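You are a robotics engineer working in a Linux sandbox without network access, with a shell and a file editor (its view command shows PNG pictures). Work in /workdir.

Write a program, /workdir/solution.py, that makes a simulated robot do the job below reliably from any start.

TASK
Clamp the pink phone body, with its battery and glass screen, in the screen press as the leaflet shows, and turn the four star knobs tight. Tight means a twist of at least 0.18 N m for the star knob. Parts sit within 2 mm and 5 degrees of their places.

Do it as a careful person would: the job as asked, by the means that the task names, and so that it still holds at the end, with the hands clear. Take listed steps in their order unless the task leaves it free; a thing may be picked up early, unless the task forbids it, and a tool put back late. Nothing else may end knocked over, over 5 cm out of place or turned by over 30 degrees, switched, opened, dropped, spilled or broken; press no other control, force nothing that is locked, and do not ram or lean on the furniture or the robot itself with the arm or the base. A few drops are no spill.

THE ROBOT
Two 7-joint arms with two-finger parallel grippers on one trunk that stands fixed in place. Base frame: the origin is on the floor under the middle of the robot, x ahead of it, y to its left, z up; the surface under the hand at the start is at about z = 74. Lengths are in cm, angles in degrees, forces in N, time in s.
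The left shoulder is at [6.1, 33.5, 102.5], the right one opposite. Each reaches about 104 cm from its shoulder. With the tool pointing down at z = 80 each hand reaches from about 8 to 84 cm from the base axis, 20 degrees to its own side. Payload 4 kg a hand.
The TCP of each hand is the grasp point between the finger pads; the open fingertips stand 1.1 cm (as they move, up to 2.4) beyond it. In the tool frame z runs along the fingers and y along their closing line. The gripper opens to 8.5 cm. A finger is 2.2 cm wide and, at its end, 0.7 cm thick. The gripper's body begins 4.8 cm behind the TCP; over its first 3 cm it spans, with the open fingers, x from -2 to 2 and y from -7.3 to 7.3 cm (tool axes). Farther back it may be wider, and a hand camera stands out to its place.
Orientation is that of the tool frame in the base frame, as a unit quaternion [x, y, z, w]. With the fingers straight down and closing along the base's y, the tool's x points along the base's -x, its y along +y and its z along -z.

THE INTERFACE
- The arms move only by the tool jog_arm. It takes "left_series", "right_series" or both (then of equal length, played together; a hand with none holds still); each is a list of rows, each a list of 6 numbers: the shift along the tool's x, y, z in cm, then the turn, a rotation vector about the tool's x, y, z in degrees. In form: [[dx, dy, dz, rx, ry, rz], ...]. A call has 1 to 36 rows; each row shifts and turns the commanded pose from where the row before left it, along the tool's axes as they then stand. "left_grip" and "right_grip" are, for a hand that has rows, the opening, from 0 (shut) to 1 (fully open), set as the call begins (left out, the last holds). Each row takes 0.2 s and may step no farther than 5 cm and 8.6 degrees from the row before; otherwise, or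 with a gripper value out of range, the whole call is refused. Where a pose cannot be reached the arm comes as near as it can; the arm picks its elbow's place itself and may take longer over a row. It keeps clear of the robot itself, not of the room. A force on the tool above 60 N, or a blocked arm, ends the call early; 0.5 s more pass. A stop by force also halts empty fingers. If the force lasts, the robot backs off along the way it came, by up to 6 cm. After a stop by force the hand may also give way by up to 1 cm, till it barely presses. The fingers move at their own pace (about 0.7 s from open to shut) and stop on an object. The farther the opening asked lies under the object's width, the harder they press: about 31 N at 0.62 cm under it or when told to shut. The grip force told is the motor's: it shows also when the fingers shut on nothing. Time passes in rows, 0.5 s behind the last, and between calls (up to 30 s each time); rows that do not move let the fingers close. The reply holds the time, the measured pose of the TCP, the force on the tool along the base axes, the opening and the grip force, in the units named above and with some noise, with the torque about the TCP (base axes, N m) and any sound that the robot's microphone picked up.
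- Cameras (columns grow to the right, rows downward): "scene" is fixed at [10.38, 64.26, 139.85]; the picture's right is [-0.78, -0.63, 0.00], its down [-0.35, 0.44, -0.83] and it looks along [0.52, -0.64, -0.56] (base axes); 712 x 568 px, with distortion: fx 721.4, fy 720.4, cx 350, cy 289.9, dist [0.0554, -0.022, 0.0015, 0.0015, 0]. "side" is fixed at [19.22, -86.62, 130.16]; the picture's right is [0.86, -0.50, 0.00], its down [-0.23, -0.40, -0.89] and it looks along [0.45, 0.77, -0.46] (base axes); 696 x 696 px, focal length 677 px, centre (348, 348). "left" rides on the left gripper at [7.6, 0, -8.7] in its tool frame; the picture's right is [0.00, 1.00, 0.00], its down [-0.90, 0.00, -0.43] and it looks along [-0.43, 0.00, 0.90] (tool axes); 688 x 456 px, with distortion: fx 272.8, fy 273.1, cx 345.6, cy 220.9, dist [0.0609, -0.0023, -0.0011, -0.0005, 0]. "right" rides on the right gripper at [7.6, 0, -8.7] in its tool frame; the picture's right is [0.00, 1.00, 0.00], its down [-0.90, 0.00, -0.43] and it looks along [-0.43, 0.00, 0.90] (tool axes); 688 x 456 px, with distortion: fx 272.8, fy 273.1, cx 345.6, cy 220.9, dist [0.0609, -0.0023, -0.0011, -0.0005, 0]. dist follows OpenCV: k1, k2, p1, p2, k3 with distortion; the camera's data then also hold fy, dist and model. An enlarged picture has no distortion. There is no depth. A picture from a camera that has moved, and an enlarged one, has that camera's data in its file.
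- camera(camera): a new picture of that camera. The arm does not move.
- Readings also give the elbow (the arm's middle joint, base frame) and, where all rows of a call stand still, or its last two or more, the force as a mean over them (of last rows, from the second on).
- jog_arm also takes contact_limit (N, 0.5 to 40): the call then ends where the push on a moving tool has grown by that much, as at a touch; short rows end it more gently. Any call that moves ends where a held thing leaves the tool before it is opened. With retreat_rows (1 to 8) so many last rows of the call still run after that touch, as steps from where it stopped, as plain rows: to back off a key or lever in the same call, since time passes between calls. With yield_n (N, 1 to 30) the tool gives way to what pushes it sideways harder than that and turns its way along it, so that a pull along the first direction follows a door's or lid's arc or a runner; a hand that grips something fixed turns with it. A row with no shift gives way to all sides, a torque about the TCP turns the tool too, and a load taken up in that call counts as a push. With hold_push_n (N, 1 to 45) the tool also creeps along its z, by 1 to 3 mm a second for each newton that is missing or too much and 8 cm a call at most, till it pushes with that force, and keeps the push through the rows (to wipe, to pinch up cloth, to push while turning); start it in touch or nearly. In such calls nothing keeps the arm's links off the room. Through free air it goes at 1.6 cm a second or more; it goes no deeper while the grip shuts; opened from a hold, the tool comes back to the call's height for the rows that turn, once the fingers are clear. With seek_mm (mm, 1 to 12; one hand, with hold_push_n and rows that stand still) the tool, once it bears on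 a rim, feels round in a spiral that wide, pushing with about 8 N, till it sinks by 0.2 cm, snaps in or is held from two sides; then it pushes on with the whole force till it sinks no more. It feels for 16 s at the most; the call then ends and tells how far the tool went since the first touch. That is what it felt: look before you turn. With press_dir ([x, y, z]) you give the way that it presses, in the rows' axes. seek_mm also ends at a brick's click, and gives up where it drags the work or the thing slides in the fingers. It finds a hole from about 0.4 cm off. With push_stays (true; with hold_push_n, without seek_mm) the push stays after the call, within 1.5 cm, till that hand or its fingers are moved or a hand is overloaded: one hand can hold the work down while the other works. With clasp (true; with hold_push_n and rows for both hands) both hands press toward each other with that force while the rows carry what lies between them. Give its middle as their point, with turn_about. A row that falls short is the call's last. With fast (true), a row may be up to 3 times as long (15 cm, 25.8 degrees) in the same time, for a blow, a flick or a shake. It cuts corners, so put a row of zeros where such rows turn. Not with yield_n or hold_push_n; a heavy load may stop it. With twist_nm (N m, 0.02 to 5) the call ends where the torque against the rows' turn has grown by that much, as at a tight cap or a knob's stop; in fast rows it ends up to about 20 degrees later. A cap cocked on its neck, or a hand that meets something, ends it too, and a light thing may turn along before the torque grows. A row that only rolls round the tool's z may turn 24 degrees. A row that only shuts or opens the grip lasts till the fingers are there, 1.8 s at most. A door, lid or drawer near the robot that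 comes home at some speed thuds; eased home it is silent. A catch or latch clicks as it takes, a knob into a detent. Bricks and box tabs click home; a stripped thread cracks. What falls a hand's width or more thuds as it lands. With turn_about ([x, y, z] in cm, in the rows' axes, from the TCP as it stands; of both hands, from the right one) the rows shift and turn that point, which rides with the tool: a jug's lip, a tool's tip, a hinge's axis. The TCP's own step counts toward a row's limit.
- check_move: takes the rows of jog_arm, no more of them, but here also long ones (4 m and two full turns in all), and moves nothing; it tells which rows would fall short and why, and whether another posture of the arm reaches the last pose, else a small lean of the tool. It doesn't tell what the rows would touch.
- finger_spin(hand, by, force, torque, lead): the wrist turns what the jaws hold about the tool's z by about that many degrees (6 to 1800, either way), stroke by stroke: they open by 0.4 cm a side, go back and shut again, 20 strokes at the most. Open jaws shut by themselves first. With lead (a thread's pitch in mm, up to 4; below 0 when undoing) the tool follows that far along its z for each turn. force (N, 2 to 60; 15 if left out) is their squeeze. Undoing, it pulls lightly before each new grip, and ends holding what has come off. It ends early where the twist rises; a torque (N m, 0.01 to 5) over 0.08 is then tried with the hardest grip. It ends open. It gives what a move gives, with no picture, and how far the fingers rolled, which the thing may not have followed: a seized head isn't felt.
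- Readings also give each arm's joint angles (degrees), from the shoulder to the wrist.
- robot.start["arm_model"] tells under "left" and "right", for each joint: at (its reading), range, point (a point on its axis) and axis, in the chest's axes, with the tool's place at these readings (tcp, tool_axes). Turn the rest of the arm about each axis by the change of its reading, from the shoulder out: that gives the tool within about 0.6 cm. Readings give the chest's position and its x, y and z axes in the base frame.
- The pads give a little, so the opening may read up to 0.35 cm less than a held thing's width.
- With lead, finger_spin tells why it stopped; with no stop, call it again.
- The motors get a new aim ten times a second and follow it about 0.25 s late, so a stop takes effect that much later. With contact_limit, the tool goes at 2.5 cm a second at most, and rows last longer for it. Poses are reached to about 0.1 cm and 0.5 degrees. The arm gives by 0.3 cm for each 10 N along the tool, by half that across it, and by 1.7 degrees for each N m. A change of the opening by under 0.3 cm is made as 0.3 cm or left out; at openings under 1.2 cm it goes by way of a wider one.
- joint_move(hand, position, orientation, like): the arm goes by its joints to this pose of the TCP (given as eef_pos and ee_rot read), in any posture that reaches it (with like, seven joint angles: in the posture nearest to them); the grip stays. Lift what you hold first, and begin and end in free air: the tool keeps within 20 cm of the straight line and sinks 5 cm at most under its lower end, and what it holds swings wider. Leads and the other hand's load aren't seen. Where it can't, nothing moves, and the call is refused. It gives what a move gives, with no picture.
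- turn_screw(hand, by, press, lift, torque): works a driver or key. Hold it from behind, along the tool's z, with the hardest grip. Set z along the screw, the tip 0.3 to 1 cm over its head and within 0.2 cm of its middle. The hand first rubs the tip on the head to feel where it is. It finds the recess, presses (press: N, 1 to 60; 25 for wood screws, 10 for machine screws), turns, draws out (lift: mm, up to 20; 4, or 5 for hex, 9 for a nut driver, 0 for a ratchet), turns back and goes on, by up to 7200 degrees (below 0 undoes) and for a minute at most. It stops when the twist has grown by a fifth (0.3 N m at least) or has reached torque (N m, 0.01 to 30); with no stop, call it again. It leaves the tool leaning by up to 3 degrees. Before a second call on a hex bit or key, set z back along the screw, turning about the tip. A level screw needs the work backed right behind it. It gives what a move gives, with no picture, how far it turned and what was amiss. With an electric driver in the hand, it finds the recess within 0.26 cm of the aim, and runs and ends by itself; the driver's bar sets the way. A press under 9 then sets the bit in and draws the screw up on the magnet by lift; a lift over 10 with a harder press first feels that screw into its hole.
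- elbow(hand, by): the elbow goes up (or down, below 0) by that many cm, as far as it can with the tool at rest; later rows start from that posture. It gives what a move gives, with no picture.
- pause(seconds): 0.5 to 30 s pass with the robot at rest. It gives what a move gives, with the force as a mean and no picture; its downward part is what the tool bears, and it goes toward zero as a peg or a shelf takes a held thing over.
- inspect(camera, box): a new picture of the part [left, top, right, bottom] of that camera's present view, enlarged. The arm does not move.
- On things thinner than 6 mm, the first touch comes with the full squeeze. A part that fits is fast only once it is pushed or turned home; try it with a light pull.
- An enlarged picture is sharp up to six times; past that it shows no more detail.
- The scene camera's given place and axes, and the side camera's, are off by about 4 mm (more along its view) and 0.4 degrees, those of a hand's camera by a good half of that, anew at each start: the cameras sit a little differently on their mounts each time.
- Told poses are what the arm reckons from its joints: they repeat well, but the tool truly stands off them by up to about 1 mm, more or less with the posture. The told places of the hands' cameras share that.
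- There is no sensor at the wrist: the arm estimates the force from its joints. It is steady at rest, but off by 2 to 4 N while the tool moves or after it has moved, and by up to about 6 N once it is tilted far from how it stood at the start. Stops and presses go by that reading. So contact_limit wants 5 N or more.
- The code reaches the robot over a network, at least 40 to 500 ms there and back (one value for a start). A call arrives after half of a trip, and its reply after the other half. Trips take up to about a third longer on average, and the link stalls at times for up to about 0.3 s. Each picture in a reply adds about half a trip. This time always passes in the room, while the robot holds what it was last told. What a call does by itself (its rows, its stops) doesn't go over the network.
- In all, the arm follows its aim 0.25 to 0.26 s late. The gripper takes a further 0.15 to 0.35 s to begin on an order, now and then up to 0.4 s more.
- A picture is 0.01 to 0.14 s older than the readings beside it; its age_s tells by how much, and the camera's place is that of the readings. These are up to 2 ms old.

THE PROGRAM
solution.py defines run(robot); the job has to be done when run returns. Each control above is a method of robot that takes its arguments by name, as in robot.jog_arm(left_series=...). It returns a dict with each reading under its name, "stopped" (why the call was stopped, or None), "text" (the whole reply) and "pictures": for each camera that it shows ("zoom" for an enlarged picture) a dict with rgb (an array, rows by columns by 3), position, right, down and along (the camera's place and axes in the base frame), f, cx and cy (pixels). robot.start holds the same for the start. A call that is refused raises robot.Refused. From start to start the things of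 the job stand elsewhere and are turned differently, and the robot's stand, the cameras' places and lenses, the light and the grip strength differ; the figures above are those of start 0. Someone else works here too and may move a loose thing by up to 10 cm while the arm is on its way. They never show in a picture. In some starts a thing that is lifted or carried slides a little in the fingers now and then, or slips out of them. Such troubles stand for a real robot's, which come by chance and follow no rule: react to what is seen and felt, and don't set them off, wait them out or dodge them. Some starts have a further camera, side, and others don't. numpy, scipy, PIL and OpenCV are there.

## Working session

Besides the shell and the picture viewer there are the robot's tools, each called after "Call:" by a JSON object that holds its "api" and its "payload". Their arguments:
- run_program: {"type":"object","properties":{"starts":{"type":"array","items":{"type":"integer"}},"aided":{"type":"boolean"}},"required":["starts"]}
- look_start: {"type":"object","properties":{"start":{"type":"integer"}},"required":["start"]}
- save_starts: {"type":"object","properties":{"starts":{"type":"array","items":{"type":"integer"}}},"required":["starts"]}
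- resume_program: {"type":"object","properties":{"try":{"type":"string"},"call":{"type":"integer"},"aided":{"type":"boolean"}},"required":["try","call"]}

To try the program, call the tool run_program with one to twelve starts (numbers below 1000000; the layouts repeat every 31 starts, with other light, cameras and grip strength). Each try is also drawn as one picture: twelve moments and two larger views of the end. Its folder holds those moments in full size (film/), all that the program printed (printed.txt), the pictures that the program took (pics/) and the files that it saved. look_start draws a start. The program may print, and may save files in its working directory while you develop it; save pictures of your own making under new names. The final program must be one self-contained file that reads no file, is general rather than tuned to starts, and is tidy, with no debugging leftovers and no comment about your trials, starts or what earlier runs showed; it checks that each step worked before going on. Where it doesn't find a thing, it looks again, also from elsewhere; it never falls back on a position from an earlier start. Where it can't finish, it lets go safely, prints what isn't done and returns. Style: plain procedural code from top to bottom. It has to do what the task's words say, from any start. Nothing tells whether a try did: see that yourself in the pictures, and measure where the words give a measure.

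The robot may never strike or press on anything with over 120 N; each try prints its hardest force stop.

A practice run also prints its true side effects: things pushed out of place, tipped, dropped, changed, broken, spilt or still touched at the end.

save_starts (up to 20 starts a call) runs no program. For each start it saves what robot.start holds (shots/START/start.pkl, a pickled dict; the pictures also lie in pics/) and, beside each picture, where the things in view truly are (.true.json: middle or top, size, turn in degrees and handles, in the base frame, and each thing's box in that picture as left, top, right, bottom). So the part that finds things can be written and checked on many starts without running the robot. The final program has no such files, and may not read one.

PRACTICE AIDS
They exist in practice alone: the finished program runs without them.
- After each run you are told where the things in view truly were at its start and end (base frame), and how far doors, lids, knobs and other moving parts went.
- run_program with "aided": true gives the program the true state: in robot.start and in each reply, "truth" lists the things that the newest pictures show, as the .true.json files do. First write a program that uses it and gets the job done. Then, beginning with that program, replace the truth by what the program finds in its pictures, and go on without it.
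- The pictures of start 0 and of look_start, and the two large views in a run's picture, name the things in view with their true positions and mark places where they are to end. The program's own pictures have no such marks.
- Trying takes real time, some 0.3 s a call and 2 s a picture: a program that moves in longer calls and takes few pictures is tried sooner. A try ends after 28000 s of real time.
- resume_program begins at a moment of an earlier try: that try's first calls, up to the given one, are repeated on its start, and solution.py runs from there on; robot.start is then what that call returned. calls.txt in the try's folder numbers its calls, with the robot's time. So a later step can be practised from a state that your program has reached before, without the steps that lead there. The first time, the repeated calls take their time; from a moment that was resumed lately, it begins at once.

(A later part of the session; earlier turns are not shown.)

```bash
cd /workdir; cat src/e_arm.py src/f_look.py
```

```text
# ---------------------------------------------------------------- the arms

HANDS = ("left", "right")
DOWN = turn(y=180)
FULL_WIDTH = 8.5
UPPER_ARM, FOREARM, WRIST_TO_TCP, STRETCH = 42.1, 31.4, 30.95, 72.7


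def call(job, control, **arguments):
    reply = getattr(job["robot"], control)(**arguments)
    if "left_eef_pos" in reply:
        job["now"] = reply
    return reply


def tool(job, hand):
    pose = shift(*job["now"][hand + "_eef_pos"])
    pose[:3, :3] = Rotation.from_quat(job["now"][hand + "_ee_rot"]).as_matrix()
    return pose


def opening(job, hand):
    return float(job["now"][hand + "_gripper_width"])


def force(job, hand):
    return np.array(job["now"][hand + "_contact_force"], float)


def tip(width):
    """How far the fingertips stand beyond the TCP; the fingers swing on links."""
    return np.sqrt(5.75 ** 2 - (width / 2 - 0.55) ** 2) - 3.27


def hand_blocks(width):
    """The gripper, its cameras and the wrist as boxes in the tool frame."""
    w, t = width / 2, tip(width)
    finger = [(1.1, w, w + 0.8, t - 3.8, t), (0.8, w + 0.8, w + 1.6, t - 4.0, t - 1.0),
              (1.4, w + 0.1, w + 2.2, t - 6.5, t - 3.7), (1.4, w + 1.0, w + 3.2, t - 7.5, t - 4.6),
              (2.0, 0.6 * w, w + 2.0, -7.8, t - 6.0)]
    return [(-x, x, s * y0, s * y1, z0, z1) for x, y0, y1, z0, z1 in finger for s in (1, -1)] + [
        (-1.5, 1.5, -7.3, 7.3, -8.0, -4.8), (-3.8, 3.8, -6.5, 6.5, -12.0, -6.5),
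        (-4.4, 4.4, -4.4, 4.4, -34.0, -12.0), (-6.8, -3.0, -2.5, 2.5, -11.5, -6.8),
        (3.0, 8.5, -4.6, 4.6, -17.0, -13.0), (4.0, 10.2, -2.0, 2.0, -12.0, -7.2)]


def box_points(x0, x1, y0, y1, z0, z1, spacing):
    """Points all over the faces of a box."""
    lines = [np.linspace(a, b, int(np.ceil(abs(b - a) / spacing)) + 1)
             for a, b in ((x0, x1), (y0, y1), (z0, z1))]
    points = np.stack(np.meshgrid(*lines, indexing="ij"), -1)
    face = np.ones(points.shape[:3], bool)
    face[1:-1, 1:-1, 1:-1] = False
    return points[face]


@lru_cache(maxsize=None)
def hand_points(width):
    """Points on the hand, and the room that each should keep round it."""
    points = np.concatenate([box_points(*b, 0.6 if k < 4 else 1.2 if k < 10 else 2.5)
                             for k, b in enumerate(hand_blocks(width))])
    return points, np.interp(points[:, 2], (-12, -5, -1.5), (1.5, 0.7, 0.1))


def hand_cover(width, pose):
    return apply(pose, np.concatenate([block(*b)["triangle"] for b in hand_blocks(width)[:12]]))


def wrist_of(pose):
    return pose[:3, 3] - WRIST_TO_TCP * pose[:3, 2]


def posture(job, hand, pose):
    """With the elbow up: the arm's stretch, the wrist's bend, its twist and the tool's roll."""
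    line = wrist_of(pose) - job["shoulder"][hand]
    stretch = float(norm(line))
    ahead = line / stretch
    upward = unit(np.array([0.0, 0.0, 1.0]) - ahead[2] * ahead)
    cos = np.clip((stretch ** 2 + FOREARM ** 2 - UPPER_ARM ** 2) / (2 * stretch * FOREARM), -1, 1)
    sin = np.sqrt(1 - cos ** 2)
    forearm, under = cos * ahead - sin * upward, -sin * ahead - cos * upward
    local = pose[:3, :3].T @ forearm
    twist = bearing((pose[:3, 2] @ under, pose[:3, 2] @ np.cross(forearm, under)))
    return stretch, float(np.degrees(np.arccos(np.clip(local[2], -1, 1)))), twist, -bearing(local)


def reachable(job, hand, pose, spare=0.0):
    stretch, bend, twist, roll = posture(job, hand, pose)
    return 28 < stretch <= STRETCH + 0.01 - spare and 25 < bend < 110 and abs(twist) < 75 and abs(roll) < 155


def drawn_in(job, hand, pose):
    """The pose, shifted toward the shoulder on the level as far as the arm's length demands."""
    line = wrist_of(pose) - job["shoulder"][hand]
    over = norm(line[:2]) - np.sqrt(STRETCH ** 2 - line[2] ** 2)
    return shift(*(-max(over, 0.0) * unit(line[:2]))) @ pose


def obstacle(pose, x0, x1, y0, y1, z0, z1):
    return (inv(pose @ shift((x0 + x1) / 2, (y0 + y1) / 2, (z0 + z1) / 2)),
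            np.array([x1 - x0, y1 - y0, z1 - z0]) / 2)


def part_box(kind):
    x, y, z = KINDS[kind]["size"]
    return -x / 2, x / 2, -y / 2, y / 2, 0.0, z


def furniture(job, hand):
    """Boxes round the press, the leaflet, the wall and the work places to either side."""
    press, leaflet = job["press"][hand], job["leaflet"]
    boxes = [obstacle(job["site"], *b) for b in (
        (-150, 150, 39, 80, -50, 150), (44, 90, -9.3, -0.5, -1, 1.8), (45.4, 90, -8, -1.7, -1, 7),
        (42.7, 90, 1.5, 13, -1, 1.6), (52, 90, 0, 15, -1, 7), (52, 120, 18, 40, -1, 30), (-120, -43, 0, 40, -1, 13))]
    boxes.append(obstacle(press, -9.5, 9.5, -6.2, 6.2, -1, PLATE_TOP))
    boxes += [obstacle(press, x - 0.3, x + 0.3, y - 0.3, y + 0.3, 0, STUD_TOP) for x, y in STUDS]
    reach = 21.3
    if leaflet is None:
        leaflet, reach = job["site"] @ shift(y=17.5), 32.0
    return boxes + [obstacle(leaflet @ turn(x=LEAFLET_SLOPE), -reach, reach, -1, 31, -1.5, 0),
                    obstacle(leaflet @ turn(x=LEAFLET_SLOPE), 4 - reach, reach - 4, -1, 26, -14, 0),
                    obstacle(leaflet, -reach, reach, 0, 20, -1, 0.5)]


def obstacles(job, hand, but=None):
    boxes = sum(job["racks"].values(), furniture(job, hand))
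    for kind, seat in job["placed"]:
        if seat is not but:
            arms = [(-1.3, 1.3, 0.3, 1.3, 0, 2.4), (0.3, 1.3, -1.3, 1.3, 0, 2.4)]
            boxes += [obstacle(job["press"][hand] @ seat, *b)
                      for b in (arms if kind == "guide" else [part_box(kind)])]
    return boxes + [obstacle(p["pose"], *part_box(p["kind"])) for p in job["loose"] if p is not but]


def distances(points, boxes):
    """From each point to the nearest box; below zero inside one."""
    nearest = np.full(len(points), 99.0)
    for into, half in boxes:
        out = abs(apply(into, points)) - half
        nearest = np.minimum(nearest, norm(np.maximum(out, 0)) + np.minimum(out.max(1), 0))
    return nearest


def room(job, hand, pose, width, boxes):
    """How much more room than it needs the hand has at this pose."""
    points, need = hand_points(round(width, 1))
    points = apply(pose, points)
    if (points[:, 2] - need).min() < job["press"][hand][2, 3] - 0.15:
        return -1.0
    return float((distances(points, boxes) - need).min())


def between(a, b, step=4.0, swing=8.0):
    """Poses along the straight way from a to b."""
    change = gap(a, b)
    count = int(max(1, np.ceil(norm(change[:3]) / step), np.ceil(norm(change[3:]) / swing)))
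    return [a @ nudge(change * (k + 1) / count) for k in range(count)]


def follow(job, hand, way, stopped, touching):
    """Keep track of the commanded pose, from which rows count; the readings scatter round it."""
    aim, measured = way[-1], tool(job, hand)
    off, gone = gap(aim, measured), gap(way[0], aim)
    if stopped and touching and "row's line" in stopped:
        line = [way[0]] + [p for a, b in zip(way, way[1:]) for p in between(a, b, 0.02, 0.5)]
        aim, doubt = min(line, key=lambda p: norm(gap(p, measured) * (1, 1, 1, 0.05, 0.05, 0.05))), 1.0
    elif stopped or norm(off[:3]) > 0.8 + touching or norm(off[3:]) > 3 + 3 * touching:
        aim, doubt, stopped = measured, 4.0, stopped or "fell short"
    else:
        doubt = job["doubt"][hand] + 0.03 + (0.08 * norm(gone[:3])) ** 2 + (0.015 * norm(gone[3:])) ** 2
        if not touching:
            doubt /= doubt + 1
            aim = aim @ nudge(np.r_[doubt * off[:3], 0.4 * doubt * off[3:]])
    job["aim"][hand], job["doubt"][hand] = aim, doubt
    return stopped


def jog(job, hand, poses, width=None, touching=False, **options):
    """Lead the hand through the poses. Gives the reason if it was stopped."""
    if width is not None:
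        options[hand + "_grip"] = float(np.clip(width / FULL_WIDTH, 0, 1))
    for first in range(0, len(poses), 36):
        way = [job["aim"][hand]] + poses[first:first + 36]
        options[hand + "_series"] = [gap(a, b).round(4).tolist() for a, b in zip(way, way[1:])]
        stopped = call(job, "jog_arm", **options)["stopped"]
        stopped = follow(job, hand, way, stopped, touching or "contact_limit" in options)
        load = job["load"]
        if load and (opening(job, load["hand"]) < load["grasp"]["width"] - 0.65 or "left the tool" in str(stopped)):
            raise Slipped
        if stopped:
            return stopped
    return None


def move(job, hand, pose, width=None, step=4.0, **options):
    return jog(job, hand, between(job["aim"][hand], pose, step), width, **options)


def grip(job, hand, width):
    if jog(job, hand, [job["aim"][hand]] * 3, width, touching=True):
        jog(job, hand, [job["aim"][hand]] * 3, width, touching=True)


def settle(job, hand, pose, heights=(0.7, 0.4, 0.2, 0.0)):
    """Come down on the pose in short moves, each of which corrects the aim."""
    for height in heights:
        move(job, hand, shift(z=height) @ pose, step=0.4)


def lean_and_yaw(pose):
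    """A tool's orientation as a turn about the vertical, followed by a lean (a rotation vector)."""
    axis = np.cross([0.0, 0.0, -1.0], pose[:3, 2])
    lean = unit(axis) * (180 - tilt_of(pose))
    return lean, yaw_of(inv(turn(*lean)) @ pose @ DOWN)


def route(job, hand, goal, height):
    """Poses that go up to the height, across, and down to the goal, rolling the way the wrist can."""
    start = job["aim"][hand]
    a, b = (drawn_in(job, hand, shift(z=max(height - p[2, 3], 0)) @ p) for p in (start, goal))
    (lean_a, yaw_a), (lean_b, yaw_b) = lean_and_yaw(a), lean_and_yaw(b)
    roll = -bearing(start[:3, :3].T @ (wrist_of(start) - np.array(job["now"][hand + "_elbow"])))
    roll += wrap(posture(job, hand, a)[3] - roll)
    swing = wrap(bearing(wrist_of(b) - job["shoulder"][hand]) - bearing(wrist_of(a) - job["shoulder"][hand]))
    expected = swing + roll - posture(job, hand, b)[3]
    yaw_by = expected + wrap(yaw_b - yaw_a - expected)
    count = int(max(1, np.ceil(norm(b[:3, 3] - a[:3, 3]) / 3.5),
                    np.ceil((abs(yaw_by) + norm(lean_b - lean_a)) / 8.2)))
    across = [drawn_in(job, hand, shift(*(a[:3, 3] + t * (b[:3, 3] - a[:3, 3])))
                       @ turn(*(lean_a + t * (lean_b - lean_a))) @ turn(z=yaw_a + t * yaw_by) @ DOWN)
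              for t in np.arange(1, count + 1) / count]
    return between(start, a, 3.0) + across + between(b, goal, 3.0)


def way_is_clear(job, hand, poses, width):
    boxes, load = obstacles(job, hand), job["load"]
    if any(room(job, hand, pose, width, boxes) < 0.5 for pose in poses):
        return False
    if not load:
        return True
    boxes.append(obstacle(job["press"][hand], -99, 99, -99, 99, -9, 0))
    points = apply(load["pose"], box_points(*part_box(load["kind"]), 1.0))
    return all(distances(apply(pose, points), boxes).min() > 0.8 for pose in poses)


def travel(job, hand, goal, width=None):
    """Take the hand to a pose in free air, by the lowest clear way."""
    start = job["aim"][hand]
    widest = max(opening(job, hand), width or 0.0)
    for rise in (0, 2, 4, 7, 11, 16, 22):
        poses = route(job, hand, goal, min(start[2, 3], goal[2, 3]) + rise)
        fine = [p for a, b in zip([start] + poses, poses) for p in between(a, b, 1.8)]
        middle = [p for p in fine if all(apart(p, q) > 0.5 or norm(gap(p, q)[3:]) > 5 for q in (start, goal))]
        if not job["press"] or way_is_clear(job, hand, middle, widest):
            break
    if jog(job, hand, poses, width):
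        note("DETOUR", gap(goal, tool(job, hand)))
        move(job, hand, drawn_in(job, hand, shift(z=7) @ job["aim"][hand]))
        change_posture(job, hand, drawn_in(job, hand, shift(z=7) @ goal))
        move(job, hand, goal, width)


def change_posture(job, hand, pose):
    """Go to the pose by the joints, ending with the elbow up."""
    stretch, bend, twist, roll = posture(job, hand, pose)
    line = wrist_of(pose) - job["shoulder"][hand]
    elbow = np.arccos(np.clip((stretch ** 2 - UPPER_ARM ** 2 - FOREARM ** 2) / (2 * UPPER_ARM * FOREARM), -1, 1))
    raised = bearing((norm(line[:2]), line[2])) + bearing((UPPER_ARM + FOREARM * np.cos(elbow), FOREARM * np.sin(elbow)))
    side = -1 if hand == "left" else 1
    like = [side * bearing(line), 90 - raised, 0.0, np.degrees(elbow), -side * twist, bend, -side * roll]
    try:
        call(job, "joint_move", hand=hand, position=pose[:3, 3].tolist(), like=[float(a) for a in like],
             orientation=Rotation.from_matrix(pose[:3, :3]).as_quat().tolist())
        job["aim"][hand] = tool(job, hand)
    except job["robot"].Refused:
        note("REFUSED")
        move(job, hand, pose)


def park(job, hand):
    side = 1 if hand == "left" else -1
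    roll = np.clip(posture(job, hand, job["aim"][hand])[3], -110, 110)
    place = job["shoulder"][hand] + (36, 12 * side, -4)
    if norm(job["aim"][hand][:3, 3] - place) > 2:
        travel(job, hand, shift(*place) @ turn(z=180 + 18 * side - roll) @ DOWN)


def take_turn(job, hand):
    """Only one hand works over the bench at a time."""
    park(job, HANDS[1 - HANDS.index(hand)])


# ---------------------------------------------------------------- looking with the hands

def look(job, hand, points=None):
    """A picture from the hand, enlarged round the points if any are given."""
    if points is None:
        picture = call(job, "camera", camera=hand)["pictures"][hand]
    else:
        lens = dict(job["lens"][hand], pose=tool(job, hand) @ job["mount"][hand])
        pixels = np.clip(project(lens, points)[0], 0, lens["size"])
        low, high = pixels.min(0), pixels.max(0)
        half = lens["size"] / 2 * np.clip(((high - low) / lens["size"]).max(), 0.17, 0.9)
        middle = np.clip((low + high) / 2, half, lens["size"] - half)
        box = [int(v) for v in np.r_[middle - half, middle + half]]
        picture = call(job, "inspect", camera=hand, box=box)["pictures"]["zoom"]
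    shot = make_shot(picture, job["correction"][hand])
    shot["tool"] = shot["told"] @ inv(job["mount"][hand])
    shot["cover"] = hand_cover(opening(job, hand), shot["tool"])
    return shot


def around(kind, pose, margin):
    x0, x1, y0, y1, z0, z1 = (-9.5, 9.5, -6.2, 6.2, 0, 2) if kind == "press" else part_box(kind)
    return apply(pose, box_points(x0 - margin, x1 + margin, y0 - margin, y1 + margin, z0, z1, 99))


def view_pose(job, hand, point, distance, rolls=None):
    """A tool pose from which the hand's camera looks at the point as steeply as it can."""
    boxes = obstacles(job, hand) if job["press"] else None
    outward = bearing(point - job["shoulder"][hand])
    roll_now = posture(job, hand, job["aim"][hand])[3]
    choices = []
    for lean in range(0, 70, 8):
        for roll in rolls or range(-140, 141, 35):
            pose = turn(z=outward) @ turn(y=-lean) @ turn(z=180 - roll) @ DOWN
            camera = pose @ job["mount"][hand]
            pose = shift(*(point - apply(camera, (0, -0.1 * distance, distance)))) @ pose
            choices.append((180 - tilt_of(camera) + 0.3 * lean + 0.08 * abs(roll - roll_now), pose))
    for _, pose in sorted(choices, key=lambda choice: choice[0]):
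        if reachable(job, hand, pose) and (boxes is None or room(job, hand, pose, FULL_WIDTH, boxes) > 1):
            return pose
    return None


def calibrate(job, hand):
    """Find how the hand's camera sits on its mount, from the press and the hand's own fingertips."""
    take_turn(job, hand)
    press = job["press"][hand]
    way = 1 if posture(job, hand, job["aim"][hand])[3] > 0 else -1
    stations = []
    for roll, distance in ((120, 30), (30, 20), (-80, 23)):
        pose = view_pose(job, hand, apply(press, (0, 0, MAT_TOP)), distance, [way * roll, way * (roll - 30)])
        if pose is None:
            continue
        travel(job, hand, pose, FULL_WIDTH)
        call(job, "pause", seconds=0.5)
        at = tool(job, hand)
        job["views"].append(look(job, hand))
        stations.append((at, look(job, hand, around("press", press, 1.5)),
                         look(job, hand, apply(at, PADS["point"] * (1, 1.1, 1)))))
    mount = job["mount"][hand]
    mount = mount @ nudge(np.mean([gap(at @ mount, shot["told"]) for at, shot, _ in stations], 0))
    job["mount"][hand] = mount
    correction = np.zeros(6)
    for rough in (True, False):
        sights = []
        for _, scene, fingers in stations:
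            if rough:
                fit = search(scene, SHAPES["press"], turned(press, (-1.5, 0, 1.5)), 2.5, (1,) * 6)
            else:
                fit = refine([scene], SHAPES["press"], press, (0.1,) * 6, 0.15)
            if fit["share"] > 0.5:
                sights.append((fit, None))
            at = fingers["told"] @ inv(mount)
            fit = refine([fingers], PADS, at, (0.3, 0.3, 0.4, 0.2, 0.2, 0.2), 0.5 if rough else 0.25)
            if fit["share"] > 0.45 and not rough:
                sights.append((fit, at))
        if sum(at is None for _, at in sights) < 2:
            raise GiveUp("the press could not be measured")
        weights = [np.sqrt(agreement(fit["matches"][0], fit["pose"], 0.07) * fit["matches"][0]["length"]) / 0.02
                   for fit, _ in sights]

        def errors(x):
            out = [x[:6] / (0.2, 0.2, 0.3, 0.2, 0.2, 0.2), x[9:11] / 0.2]
            for (fit, at), weight, play in zip(sights, weights, x[12:].reshape(-1, 6)):
                match = fit["matches"][0]
                match["shot"]["pose"] = match["shot"]["told"] @ nudge(x[:6])
                pose = level(press, press[2, 3]) @ nudge(x[6:12]) if at is None else at
                out += [misfit(match, pose @ nudge(play)) * weight, play / (0.03, 0.03, 0.03, 0.05, 0.05, 0.05)]
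            return np.concatenate(out)

        x = least_squares(errors, np.r_[correction, np.zeros(6 + 6 * len(sights))], loss="soft_l1", max_nfev=25).x
        correction, press = x[:6], level(press, press[2, 3]) @ nudge(x[6:12])
        for _, scene, fingers in stations:
            scene["pose"], fingers["pose"] = (shot["told"] @ nudge(correction) for shot in (scene, fingers))
    job["correction"][hand], job["press"][hand], job["site"] = nudge(correction), press, level(press, press[2, 3])
    note("calibrated", hand, correction, gap(turn(z=-90), press), np.array([f["share"] for f, _ in sights]))
```

```bash
cd /workdir; cat src/g_find.py src/g_gone.py
```

```text
# ---------------------------------------------------------------- finding things

RAILS = {"body": 2.3, "battery": 2.3, "glass": 3.5, "foam": 3.5}
LYING = (1, 1, 0.012, 0.05, 0.05, 10)
SURVEY = ((-22, 3), (-12, -16), (22, -8), (25, 14), (-2, 10), (36, -18), (8, -18), (-26, -14))


def find_press(job):
    """Take a first fix on the press from all cameras; its y is to point away from the robot."""
    for _ in range(2):
        shots = [make_shot(call(job, "camera", camera="scene")["pictures"]["scene"])]
        fits = []
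        for shot in shots + [look(job, hand) for hand in HANDS]:
            for _, pose in proposals(shot, "press", np.array([60.0, 0.0, BENCH]), 45)[:3]:
                pose = pose if pose[0, 1] > 0 else pose @ turn(z=180)
                fit = search(shot, SHAPES["press"], turned(pose, (-2, 0, 2)), 1.0, LYING, step=0.25)
                if fit["share"] > 0.45 and tone_share(shot, "press", fit["pose"]) > 0.6:
                    fits.append((fit["share"] * fit["length"] / norm(gap(shot["pose"], pose)[:3]), fit["pose"]))
        if fits:
            job["site"] = max(fits, key=lambda fit: fit[0])[1]
            job["press"] = dict.fromkeys(HANDS, job["site"])
            return
        for hand in HANDS:
            park(job, hand)
    raise GiveUp("the press was not found")


def find_leaflet(job):
    start = job["press"]["left"] @ shift(y=19)
    fits = [search(shot, LEAFLET, turned(start, (-3, 0, 3)), 12, (1, 1, 0.01, 0.01, 0.01, 2), step=0.4)
            for shot in job.pop("views")]
    best = max(fits, key=lambda fit: fit["share"] ** 2 * fit["length"])
    note("leaflet", gap(job["press"]["left"], best["pose"]), best["share"], best["length"])
    if best["share"] > 0.45 and best["length"] > 40:
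        job["leaflet"] = best["pose"]


def assembly(job, kinds=tuple(KINDS), but=None):
    return join(SHAPES["press"], *[moved(SHAPES[kind], seat) for kind, seat in job["placed"]
                                   if kind in kinds and seat is not but])


def cover_of(job, hand, pose):
    """Triangles of all known things that may hide a part lying at the pose."""
    return np.concatenate([apply(job["press"][hand], assembly(job)["triangle"])] + [
        apply(part["pose"], block(*part_box(part["kind"]))["triangle"])
        for part in job["loose"] if 2 < apart(part["pose"], pose) < 15])


def supports(job, hand, kind):
    """The heights at which a part of this kind may lie."""
    return job["press"][hand][2, 3] + np.array([RACK_TOP, 0.0] if kind in RAILS else [0.0])


def along_sight(shot, pose, z):
    """The pose at that height which the shot shows at the same place."""
    ray = pose[:3, 3] - shot["pose"][:3, 3]
    return shift(*(ray * (z - pose[2, 3]) / ray[2])) @ pose


def sight(job, hand, kind, pose, angles, least):
    """Look closely for a part that lies level near the pose. Gives its pose if that share of its edges shows."""
    shot, cover = look(job, hand, around(kind, pose, 1.4)), cover_of(job, hand, pose)
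    fit = max((search(shot, SHAPES[kind], turned(along_sight(shot, pose, z), angles), 0.9, LYING, cover)
               for z in supports(job, hand, kind)),
              key=lambda fit: quality(fit) - 0.12 * abs(fit["pose"][2, 3] - pose[2, 3]))
    show("sight " + kind, shot, fit)
    note("  sight", kind, fit["pose"][:3, 3], gap(pose, fit["pose"]), fit["share"], fit["weakest"], fit["length"], tone_share(shot, kind, fit["pose"], cover))
    there = (fit["share"] > least and fit["weakest"] > 0.3 and fit["length"] > sum(KINDS[kind]["size"][:2])
             and tone_share(shot, kind, fit["pose"], cover) > 0.45)
    return level(fit["pose"], fit["pose"][2, 3]) if there else None


def rack_under(kind, pose):
    """Boxes round the rails and ties of the rack on which a part lies."""
    x = RAILS[kind]
    return [obstacle(half, *b) for half in turned(pose, (0, 180))
            for b in ((x - 0.3, x + 0.3, -4.5, 4.5, -2, -0.15), (-x, x, 3.2, 3.9, -2, -0.4))]


def missing(job, kind):
    known = [k for k, _ in job["placed"]] + [part["kind"] for part in job["loose"]]
    return len(SEATS[kind]) - known.count(kind)


def scan(job, hand, point):
    """Look round the point for the parts whose places are not known."""
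    shot = look(job, hand)
    show("scan", shot)
    for kind in ("body", "foam", "plate", "guide", "glass", "battery", "knob", "bar"):
        angles = {"guide": range(0, 360, 12), "knob": range(0, 60, 10)}.get(kind) or [
            a + b for a in (-3, 0, 3) for b in range(0, KINDS[kind]["period"], 180)]
        for z in supports(job, hand, kind):
            for _, pose in proposals(shot, kind, np.r_[point[:2], z], 28) if missing(job, kind) else []:
                middle = pose[None, :3, 3] + (0, 0, 0.2)
                if not missing(job, kind) or distances(middle, obstacles(job, hand))[0] < 0.1:
                    continue
                cover = cover_of(job, hand, pose)
                fit = search(shot, SHAPES[kind], turned(pose, angles), 1.5, LYING, cover, 0.2)
                if fit["share"] < 0.45 or tone_share(shot, kind, fit["pose"], cover) < 0.4:
                    continue
                pose = sight(job, hand, kind, fit["pose"], angles, 0.55)
                if pose is not None and distances(pose[None, :3, 3] + (0, 0, 0.2), obstacles(job, hand))[0] > 0.25:
                    job["loose"].append({"kind": kind, "pose": pose})
                    if kind in RAILS:
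                        job["racks"].setdefault(kind, rack_under(kind, level(pose, supports(job, hand, kind)[0])))


def survey(job, kinds, near=None):
    """Look over the bench from place to place till all parts of these kinds are found."""
    points = [] if near is None else [np.r_[near[:2], BENCH]]
    for offset, rolls in ((0, None), (5, (-90, 90, -60, 60))):
        points += [apply(job["site"], (x + offset, y - offset, 0)) for x, y in SURVEY]
        while points and any(missing(job, kind) for kind in kinds):
            point = points.pop(0)
            hand = "left" if point[1] > 0 else "right"
            pose = view_pose(job, hand, point, 36, rolls)
            if pose is not None:
                take_turn(job, hand)
                travel(job, hand, pose, FULL_WIDTH)
                scan(job, hand, point)


# ---------------------------------------------------------------- finding a part that has fallen

FACINGS = 16


@lru_cache(maxsize=None)
def wire_of(kind):
    """A part's coarse outline, round its middle."""
    x, y, z = KINDS[kind]["size"]
    prisms = {"guide": [(ell(0), 0, z)],
              "knob": [(circle(1.33, count=12), 0.9, z), (circle(0.71, count=8), 0, 0.9)]}.get(
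        kind, [(oblong(x / 2, y / 2), 0, z)])
    return moved(join(*[solid([(outline, low), (outline, high)], ANY, spacing=0.5 + x / 12)
                        for outline, low, high in prisms]), shift(z=-z / 2))


def border_maps(shot, kind):
    """For each way that a border can face: how far each pixel is from a border of the part's tone."""
    strongest = np.hypot(shot["gx"], shot["gy"]).argmax(2)[..., None]
    gx, gy = ((40 * np.take_along_axis(shot[k], strongest, 2)[..., 0]).astype(np.int16) for k in ("gx", "gy"))
    y, x = np.nonzero(cv2.Canny(gx, gy, 70, 160, L2gradient=True))
    toned = likeness(shot["rgb"], TONES[kind]) > 0.4
    maps = np.ones((FACINGS, *toned.shape), np.uint8)
    for way in (1.0, -1.0):
        outward = unit(way * np.c_[gx[y, x], gy[y, x]])
        u, v = np.clip(np.c_[x, y] - 3 * outward, 0, shot["size"] - 1).round().astype(int).T
        facing = np.floor(np.arctan2(outward[:, 1], outward[:, 0]) * FACINGS / (2 * np.pi)).astype(int)
        for k in (facing, facing + 1):
            maps[k[toned[v, u]] % FACINGS, y[toned[v, u]], x[toned[v, u]]] = 0
    return np.array([np.minimum(cv2.distanceTransform(m, cv2.DIST_L2, 3), 200) for m in maps])


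def outline_scores(views, wire, turns, places, blur):
    """How well the wire's outline lies on borders in all views, for many poses at once."""
    total = 0.0
    for shot, maps in views:
        offsets = places - shot["pose"][:3, 3]
        eyes = -np.einsum("nij,ni->nj", turns, offsets)
        s1, s2 = (eyes @ wire[k].T - (wire[k] * wire["point"]).sum(1) for k in ("face1", "face2"))
        n, m = np.nonzero(s1 * s2 < 0)
        local = (shot["pose"][:3, :3].T @ turns)[n]
        points = np.einsum("nij,nj->ni", local, wire["point"][m]) + (offsets @ shot["pose"][:3, :3])[n]
        outward = np.einsum("nij,nj->ni", local[:, :2],
                            abs(s2[n, m, None]) * wire["face1"][m] + abs(s1[n, m, None]) * wire["face2"][m])
        facing = np.round(np.arctan2(outward[:, 1], outward[:, 0]) * FACINGS / (2 * np.pi)).astype(int)
        x, y = np.clip(points[:, :2] / points[:, 2:] * shot["f"] + shot["centre"] + 0.5,
                       0, shot["size"] - 1).astype(int).T
        near = 1 / (1 + (maps[facing % FACINGS, y, x] * points[:, 2] / (shot["f"][0] * blur)) ** 2)
        total += np.bincount(n, near * wire["length"][m]) / np.bincount(n, wire["length"][m])
    return total / len(views)


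def any_poses(shots, kind, point, reach, taken):
    """Likely poses, in any attitude, of a part that lies round a point of the bench; the best first."""
    dice, count = np.random.default_rng(0), 20000
    views, wire = [(shot, border_maps(shot, kind)) for shot in shots], wire_of(kind)
    slant = {"guide": (60, 60), "knob": (110, 110), "bar": (45, 15)}.get(kind, (22, 15))
    seeds = []
    for _ in range(8):
        turns = (Rotation.from_rotvec(dice.uniform(0, (0, 0, 360), (count, 3)), degrees=True)
                 * Rotation.from_rotvec(dice.normal(0, (*slant, 0), (count, 3)), degrees=True)).as_matrix()
        places = point + np.c_[dice.uniform(-reach, reach, (count, 2)), 7 * dice.random(count) ** 1.5]
        scores = outline_scores(views, wire, turns, places, 0.6) * (distances(places, taken) > -0.2)
        best = np.argsort(-scores)[:25]
        seeds.append((turns[best], places[best]))
    turns, places = (np.concatenate(column) for column in zip(*seeds))
    arms = np.sqrt((wire["point"] ** 2).sum(1).max() - (wire["point"] ** 2).max(0))
    for blur in np.geomspace(0.6, 0.08, 36):
        steps = dice.normal(0, blur, (len(places), 24, 6)) * np.linspace(0, 1.2, 24)[:, None]
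        places = (places[:, None] + steps[..., :3]).reshape(-1, 3)
        turns = np.repeat(turns, 24, 0) @ Rotation.from_rotvec((steps[..., 3:] / arms).reshape(-1, 3)).as_matrix()
        scores = outline_scores(views, wire, turns, places, blur)
        best = np.arange(0, len(places), 24) + scores.reshape(-1, 24).argmax(1)
        turns, places, scores = turns[best], places[best], scores[best]
    found = []
    for k in np.argsort(-scores * (distances(places, taken) > -0.2)):
        pose = shift(*places[k])
        pose[:3, :3] = turns[k]
        if len(found) < 10 and all(norm(gap(pose, other) / (1, 1, 1, 20, 20, 20)) > 1 for other in found):
            found.append(pose)
    return [pose @ shift(z=-KINDS[kind]["size"][2] / 2) for pose in found]


def right_way_up(kind, pose):
    """Of a part that is alike from both sides, the pose that stands more upright."""
    over = turn(*(180 * unit(np.array([1.0, kind == "guide", 0]))))
    return pose @ shift(z=KINDS[kind]["size"][2]) @ over if kind != "knob" and pose[2, 2] < 0 else pose


def fit_fallen(job, hand, shots, kind, point):
    """Fit a part in any attitude to pictures from several places. Gives its pose if it is there."""
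    cover = cover_of(job, hand, shift(*point))
    taken = [obstacle(job["press"][hand], -9.5, 9.5, -6.2, 6.2, -9, PLATE_TOP),
             obstacle(job["site"], -200, 200, -200, 200, -20, 0)]
    known = [(k, job["press"][hand] @ seat) for k, seat in job["placed"]] + [(p["kind"], p["pose"]) for p in job["loose"]]
    taken += [obstacle(pose, *(np.array(part_box(k)) + 0.2 * np.array([0, 0, 0, 0, -1, 1]))) for k, pose in known]
    spins = {"knob": range(0, 60, 15), "body": (0, 180), "battery": (0, 180)}.get(kind, [0])
    fits = [refine(shots, OVER_PRESS[kind], start, (1, 1, 1, 10, 10, 10), 0.25, cover)
            for pose in any_poses(shots, kind, point, 11, taken) for start in turned(right_way_up(kind, pose), spins)]
    for fit in sorted(fits, key=quality, reverse=True):
        tone = np.median([tone_share(shot, kind, fit["pose"], cover) for shot in shots])
        note("  fallen", kind, fit["pose"][:3, 3], round(tilt_of(fit["pose"])), round(yaw_of(fit["pose"])), fit["share"], fit["weakest"], fit["length"], tone) if fit["share"] > 0.45 else 0
        if fit["share"] > 0.58 and fit["weakest"] > 0.35 and tone > 0.4 and fit["length"] > 3 * sum(KINDS[kind]["size"][:2]):
            show("fallen0 " + kind, shots[0], fit); show("fallen1 " + kind, shots[1], fit); show("fallen2 " + kind, shots[-1], fit)
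            return right_way_up(kind, fit["pose"])
    return None


def locate(job, kind, point):
    """Look from three sides for a part that may lie anyhow round the point, and note it if it is there."""
    hand = "left" if point[1] > 0 else "right"
    point = np.r_[point[:2], job["press"][hand][2, 3]]
    take_turn(job, hand)
    shots = []
    for offset in ((0, 8, 2), (-7, 0, 2), (0, -8, 2)):
        pose = view_pose(job, hand, point + offset, 25)
        if pose is not None:
            travel(job, hand, pose, FULL_WIDTH)
            shots.append(look(job, hand, point + box_points(-11, 11, -11, 11, 0, 3, 99)))
    mark(dict(job, shots=[{k: v for k, v in s.items() if k not in ("gx", "gy")} for s in shots], seek=(hand, kind, point)), "loc_%04d.pkl" % _D["n"])
    pose = fit_fallen(job, hand, shots, kind, point) if len(shots) > 1 else None
    if pose is not None:
        heights = [z for z in supports(job, hand, kind) if abs(z - pose[2, 3]) < 0.3]
        flat = bool(heights) and tilt_of(pose) < (8 if kind in ("guide", "knob") else 3)
        job["loose"].append({"kind": kind, "pose": level(pose, heights[0]) if flat else pose,
                             "askew": not flat, "measured": True})


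def seek(job, kind, near=None):
    """Find the missing parts of this kind, near a point first and then all over the bench. Gives the first."""
    known = len(job["loose"])
    if near is not None:
        locate(job, kind, near)
    survey(job, [kind], near)
    for x, y in ((0, 0),) + SURVEY:
        if missing(job, kind):
            locate(job, kind, apply(job["site"], (x, y, 0)))
    return next((part for part in job["loose"][known:] if part["kind"] == kind), None)
```

```bash
cd /workdir; cat src/h_handle.py
```

```text
# ---------------------------------------------------------------- choosing a grip

def grip_pose(kind, yaw, lean, along=0.0, skew=0.0):
    """The tool's pose in the part's frame: jaws level, leaning about their closing line."""
    spec = KINDS[kind]
    leaning = DOWN @ turn(y=lean)
    pad = apply(leaning, box_points(-1.1, 1.1, 0, 0, tip(spec["width"]) - 3.7, tip(spec["width"]), 0.1))
    tips = spec["tips"] if kind not in ("guide", "knob") else np.interp(abs(lean), (10, 45), (spec["tips"], 0.3))
    rise = tips - pad[:, 2].min()
    bearing_part = pad[(pad[:, 2] + rise >= spec["side"][0]) & (pad[:, 2] + rise <= spec["side"][1])]
    return turn(z=yaw) @ shift(along) @ turn(z=skew) @ shift(-bearing_part[:, 0].mean(), 0, rise) @ leaning


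@lru_cache(maxsize=None)
def grips(kind):
    """The ways to hold a part. A rough one only serves to fetch it nearer."""
    width, found = KINDS[kind]["width"], []
    ways = {"guide": [(yaw, 0.3 if yaw < 180 else -0.3, 0) for yaw in (0, 90, 180, 270)],
            "knob": [(yaw, 0, 0) for yaw in range(0, 360, 60)],
            "bar": [(yaw, x, skew) for yaw in (0, 180) for x in (0, -3, 3) for skew in (0, -25, 25, -50, 50)],
            "plate": [(yaw, x, skew) for yaw in (0, 180) for x in (0, -3, 3) for skew in (0, -20, 20)]}
    for yaw, along, skew in ways.get(kind, [(0, 0, 0), (180, 0, 0)]):
        span = (width + 2.2 * np.sin(np.radians(abs(skew)))) / np.cos(np.radians(skew))
        for lean in (0, 5, -5, 10, -10, 20, -20, 30, -30, 40, -40, 50, -50):
            found.append({"pose": grip_pose(kind, yaw, lean, along, skew), "held": grip_pose(kind, yaw, lean, along),
                          "lean": lean, "yaw": yaw, "span": span, "width": width, "rest": np.eye(4),
                          "effort": 0.3 * abs(lean) + (1.2 if 10 < abs(lean) < 30 else 0.6) * abs(skew) + 4 * abs(along),
                          "rough": bool(skew or abs(along) > 1 or abs(lean) > 30)})
    return sorted(found, key=lambda grasp: grasp["effort"])


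def round_grips(kind, up):
    """Grips from all sides on a tipped guide or knob: pose, width, effort and the tilt that will remain."""
    for yaw in (0, 90, 180, 270, 45, 225) if kind == "guide" else bearing(up) + np.arange(0, 360, 45):
        width, middle = KINDS[kind]["width"], shift(z=1.4)
        if kind == "guide":
            width, middle = (3.65, shift(z=1.2)) if yaw % 90 else (width, shift(0.3 if yaw < 180 else -0.3, 0, 1.2))
        for lean in range(-180, 180, 6):
            left = lean - np.clip(lean, -26, 50)
            for depth in (0.7, 0.35, 0.0):
                yield (turn(z=yaw) @ middle @ DOWN @ turn(y=lean) @ shift(z=depth - tip(width)), width,
                       1.5 * abs(left) + 0.3 * abs(lean) + 10 * width - 15 * depth, turn(y=-left) @ turn(z=-yaw))


def edge_grips(kind, up):
    """Grips on a flat part that slopes; where its low edge rests on something, the jaws slope less."""
    length, width, height = KINDS[kind]["size"]
    slope, side = abs(bearing(up[:0:-1])), np.copysign(1, up[1])
    for roll in np.linspace(0, slope, int(min(slope / 4, 4)) + 1):
        cos, sin = np.cos(np.radians(roll)), np.sin(np.radians(roll))
        pinch = shift(y=-side * width / 2) @ turn(x=-side * roll) @ shift(y=side * (width * cos - height * sin) / 2)
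        for yaw in (0, 180):
            for lean in (0, 8, -8, 18, -18, 30, -30, 45, -45):
                plain = grip_pose(kind, yaw, lean)
                for along in np.linspace(-1, 1, 7) * (length / 2 - 1.4):
                    for lift in (0.0, 0.12):
                        yield (shift(along) @ pinch @ shift(z=lift) @ plain, width * cos + height * sin,
                               roll + 0.4 * abs(lean) + 4 * abs(along) + 40 * lift, turn(x=side * min(roll, 50)))


def odd_grips(part):
    """The ways to hold a part that lies askew, so as to set it down anew."""
    maker = round_grips if part["kind"] in ("guide", "knob") else edge_grips
    found = []
    for pose, width, effort, rest in maker(part["kind"], part["pose"][2, :3]):
        lean = 180 - tilt_of(part["pose"] @ pose)
        if lean < 55:
            found.append({"pose": pose, "held": pose, "span": width, "width": width, "rest": rest,
                          "effort": effort + 0.01 * lean ** 2, "rough": True})
    return sorted(found, key=lambda grasp: grasp["effort"])


def backed_off(pose, by):
    """The tool's pose drawn back upward, along the faces of its pads."""
    return shift(*(by * unit(np.array([0.0, 0.0, 1.0]) - pose[2, 1] * pose[:3, 1]))) @ pose


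def can_hold(job, hand, pose, width, boxes, rise=2.0):
    return (reachable(job, hand, pose) and reachable(job, hand, backed_off(pose, rise))
            and room(job, hand, pose, width, boxes) >= 0)


def strain(job, hand, pose):
    stretch, _, _, roll = posture(job, hand, pose)
    return 0.03 * abs(roll) + 3 * max(stretch - 71, 0)


def free_seats(job, kind):
    return [seat for seat in SEATS[kind] if not any(k == kind and apart(s, seat) < 1 for k, s in job["placed"])]


def sweep(job, hand, seat, lean):
    """The widest clockwise stroke round a knob's seat: its first and last yaw there."""
    grasp, at = grip_pose("knob", 0, lean), job["press"][hand] @ shift(*seat[:3, 3])
    boxes = furniture(job, hand) + [obstacle(job["press"][hand] @ other, *part_box("knob")[:5], 2.7)
                                    for other in SEATS["knob"] if apart(other, seat) > 1]
    middle = bearing(at[:3, 3] - job["shoulder"][hand]) + 180 - yaw_of(at)
    best, first = (0.0, 0.0), None
    for yaw in middle + np.arange(153, -154, -9):
        if not can_hold(job, hand, at @ turn(z=yaw) @ grasp, KNOB_OPEN, boxes):
            first = None
            continue
        first = yaw if first is None else first
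        best = max(best, (first, yaw), key=lambda arc: arc[0] - arc[1])
    return best


def seatings(job, kind):
    """The ways to put a part in place, by hand and grip: the effort, and the seat."""
    spec, found = KINDS[kind], {}
    for hand in HANDS:
        boxes, press = obstacles(job, hand), job["press"][hand] @ shift(z=0.45 if kind == "battery" else 0.15)
        for seat in free_seats(job, kind):
            arcs = {lean: sweep(job, hand, seat, lean) for lean in (0, 10, 20, 30)} if kind == "knob" else {}
            for k, grasp in enumerate(grips(kind)):
                choices = [found.get((hand, k), (np.inf, None))]
                if kind == "knob":
                    first, last = arcs.get(grasp["lean"], (0, 0))
                    if first - last > 70:
                        choices.append(((306 - first + last) / 2, seat @ turn(z=first - grasp["yaw"])))
                elif not grasp["rough"]:
                    choices += [(abs(grasp["lean"]) + strain(job, hand, press @ way @ grasp["held"]), way)
                                for way in turned(seat, range(0, 360, spec["period"]))
                                if can_hold(job, hand, press @ way @ grasp["held"], spec["width"] + LET_GO, boxes,
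                                            spec["entry"] + HOVER - seat[2, 3])]
                if choices[-1][1] is not None:
                    found[hand, k] = min(choices, key=lambda choice: choice[0])
    return found


def takings(job, part, ways):
    """Which of the ways to take a loose part are open, by hand and grip: the effort, and how wide to open."""
    found = {}
    for hand in HANDS:
        boxes, enough = obstacles(job, hand, part), len(found) + 10
        failed = [pose for kind, h, pose in job["misses"] if (kind, h) == (part["kind"], hand)]
        for k, grasp in enumerate(ways):
            pose = part["pose"] @ grasp["pose"]
            if grasp["rough"] and len(found) > enough + 20 * len(failed):
                continue
            for spare, effort in ((1.4, 0), (0.7, 15)):
                width = min(grasp["span"] + spare + 0.3, FULL_WIDTH)
                on_the_way = [(pose, grasp["width"] + 0.3), (backed_off(pose, 1.5), width), (backed_off(pose, 3), width)]
                if can_hold(job, hand, pose, width, boxes) and not (
                        part.get("askew") and any(room(job, hand, *stage, boxes) < 0 for stage in on_the_way)):
                    effort += 20 * sum(norm(gap(miss, grasp["pose"]) / (2, 2, 2, 16, 16, 16)) < 1 for miss in failed)
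                    found[hand, k] = effort + grasp["effort"] + strain(job, hand, pose), grasp["span"] + spare
                    break
    return found


def free_spots(job, hand, kind, part=None):
    """Places on the bench with room for a part and for the fingers round it."""
    press = job["press"][hand]
    spots = apply(press, grid(28, 4) + (6, 0, 0))
    spots = spots[(spots[:, 0] > press[0, 3] - 25) & (spots[:, 0] < press[0, 3] + 6)]
    clear = distances(spots + (0, 0, 0.5), obstacles(job, hand, part))
    return spots[clear > min(KINDS[kind]["size"][0] / 2 + 3, clear.max() - 1)]


def detour(job, part, taken, seated):
    """A spot where the part can be set down in one grip, and taken to its seat in another."""
    kind, ways = part["kind"], grips(part["kind"])
    firsts = sorted(taken, key=lambda way: taken[way][0])[:4]
    seconds = sorted(seated, key=lambda way: seated[way][0])[:6]
    boxes, choices = obstacles(job, firsts[0][0], part), []
    for spot in free_spots(job, firsts[0][0], kind, part):
        for pose in turned(shift(*spot), range(0, 360, 30)):
            first, second = ([(efforts[hand, k][0] + strain(job, hand, pose @ ways[k]["held"]), (hand, k))
                              for hand, k in best if reachable(job, hand, pose @ ways[k]["held"], 1.5)]
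                             for efforts, best in ((taken, firsts), (seated, seconds)))
            if first and second:
                carry = 0.1 * (apart(pose, part["pose"]) + apart(pose, job["press"]["left"]))
                choices.append((min(first)[0] + min(second)[0] + carry, min(first)[1], min(second)[1], pose))
    for effort, first, second, pose in sorted(choices, key=lambda choice: choice[0]):
        if all(can_hold(job, hand, pose @ ways[k]["held"], KINDS[kind]["width"] + 2, boxes)
               for hand, k in (first, second)):
            return [{"effort": effort + REGRIP, "way": first, "spot": pose}]
    return []


def plan(job, part, seated):
    """The easiest way on for a part: straight to a seat, or to where it can be taken anew.

    What lies askew may be in the way of the others, and so comes first.
    """
    ways = odd_grips(part) if part.get("askew") else grips(part["kind"])
    taken = takings(job, part, ways)
    if part.get("askew"):
        plans = [{"effort": taken[way][0] - 999, "way": way} for way in taken]
    else:
        plans = [{"effort": taken[way][0] + seated[way][0], "way": way, "seat": seated[way][1]}
                 for way in taken if way in seated]
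        if taken and seated and not any(p["effort"] < REGRIP for p in plans):
            plans += detour(job, part, taken, seated)
    if not plans:
        return None
    best = min(plans, key=lambda p: p["effort"])
    hand, k = best["way"]
    return dict(best, part=part, hand=hand, grasp=ways[k], width=taken[hand, k][1])
```

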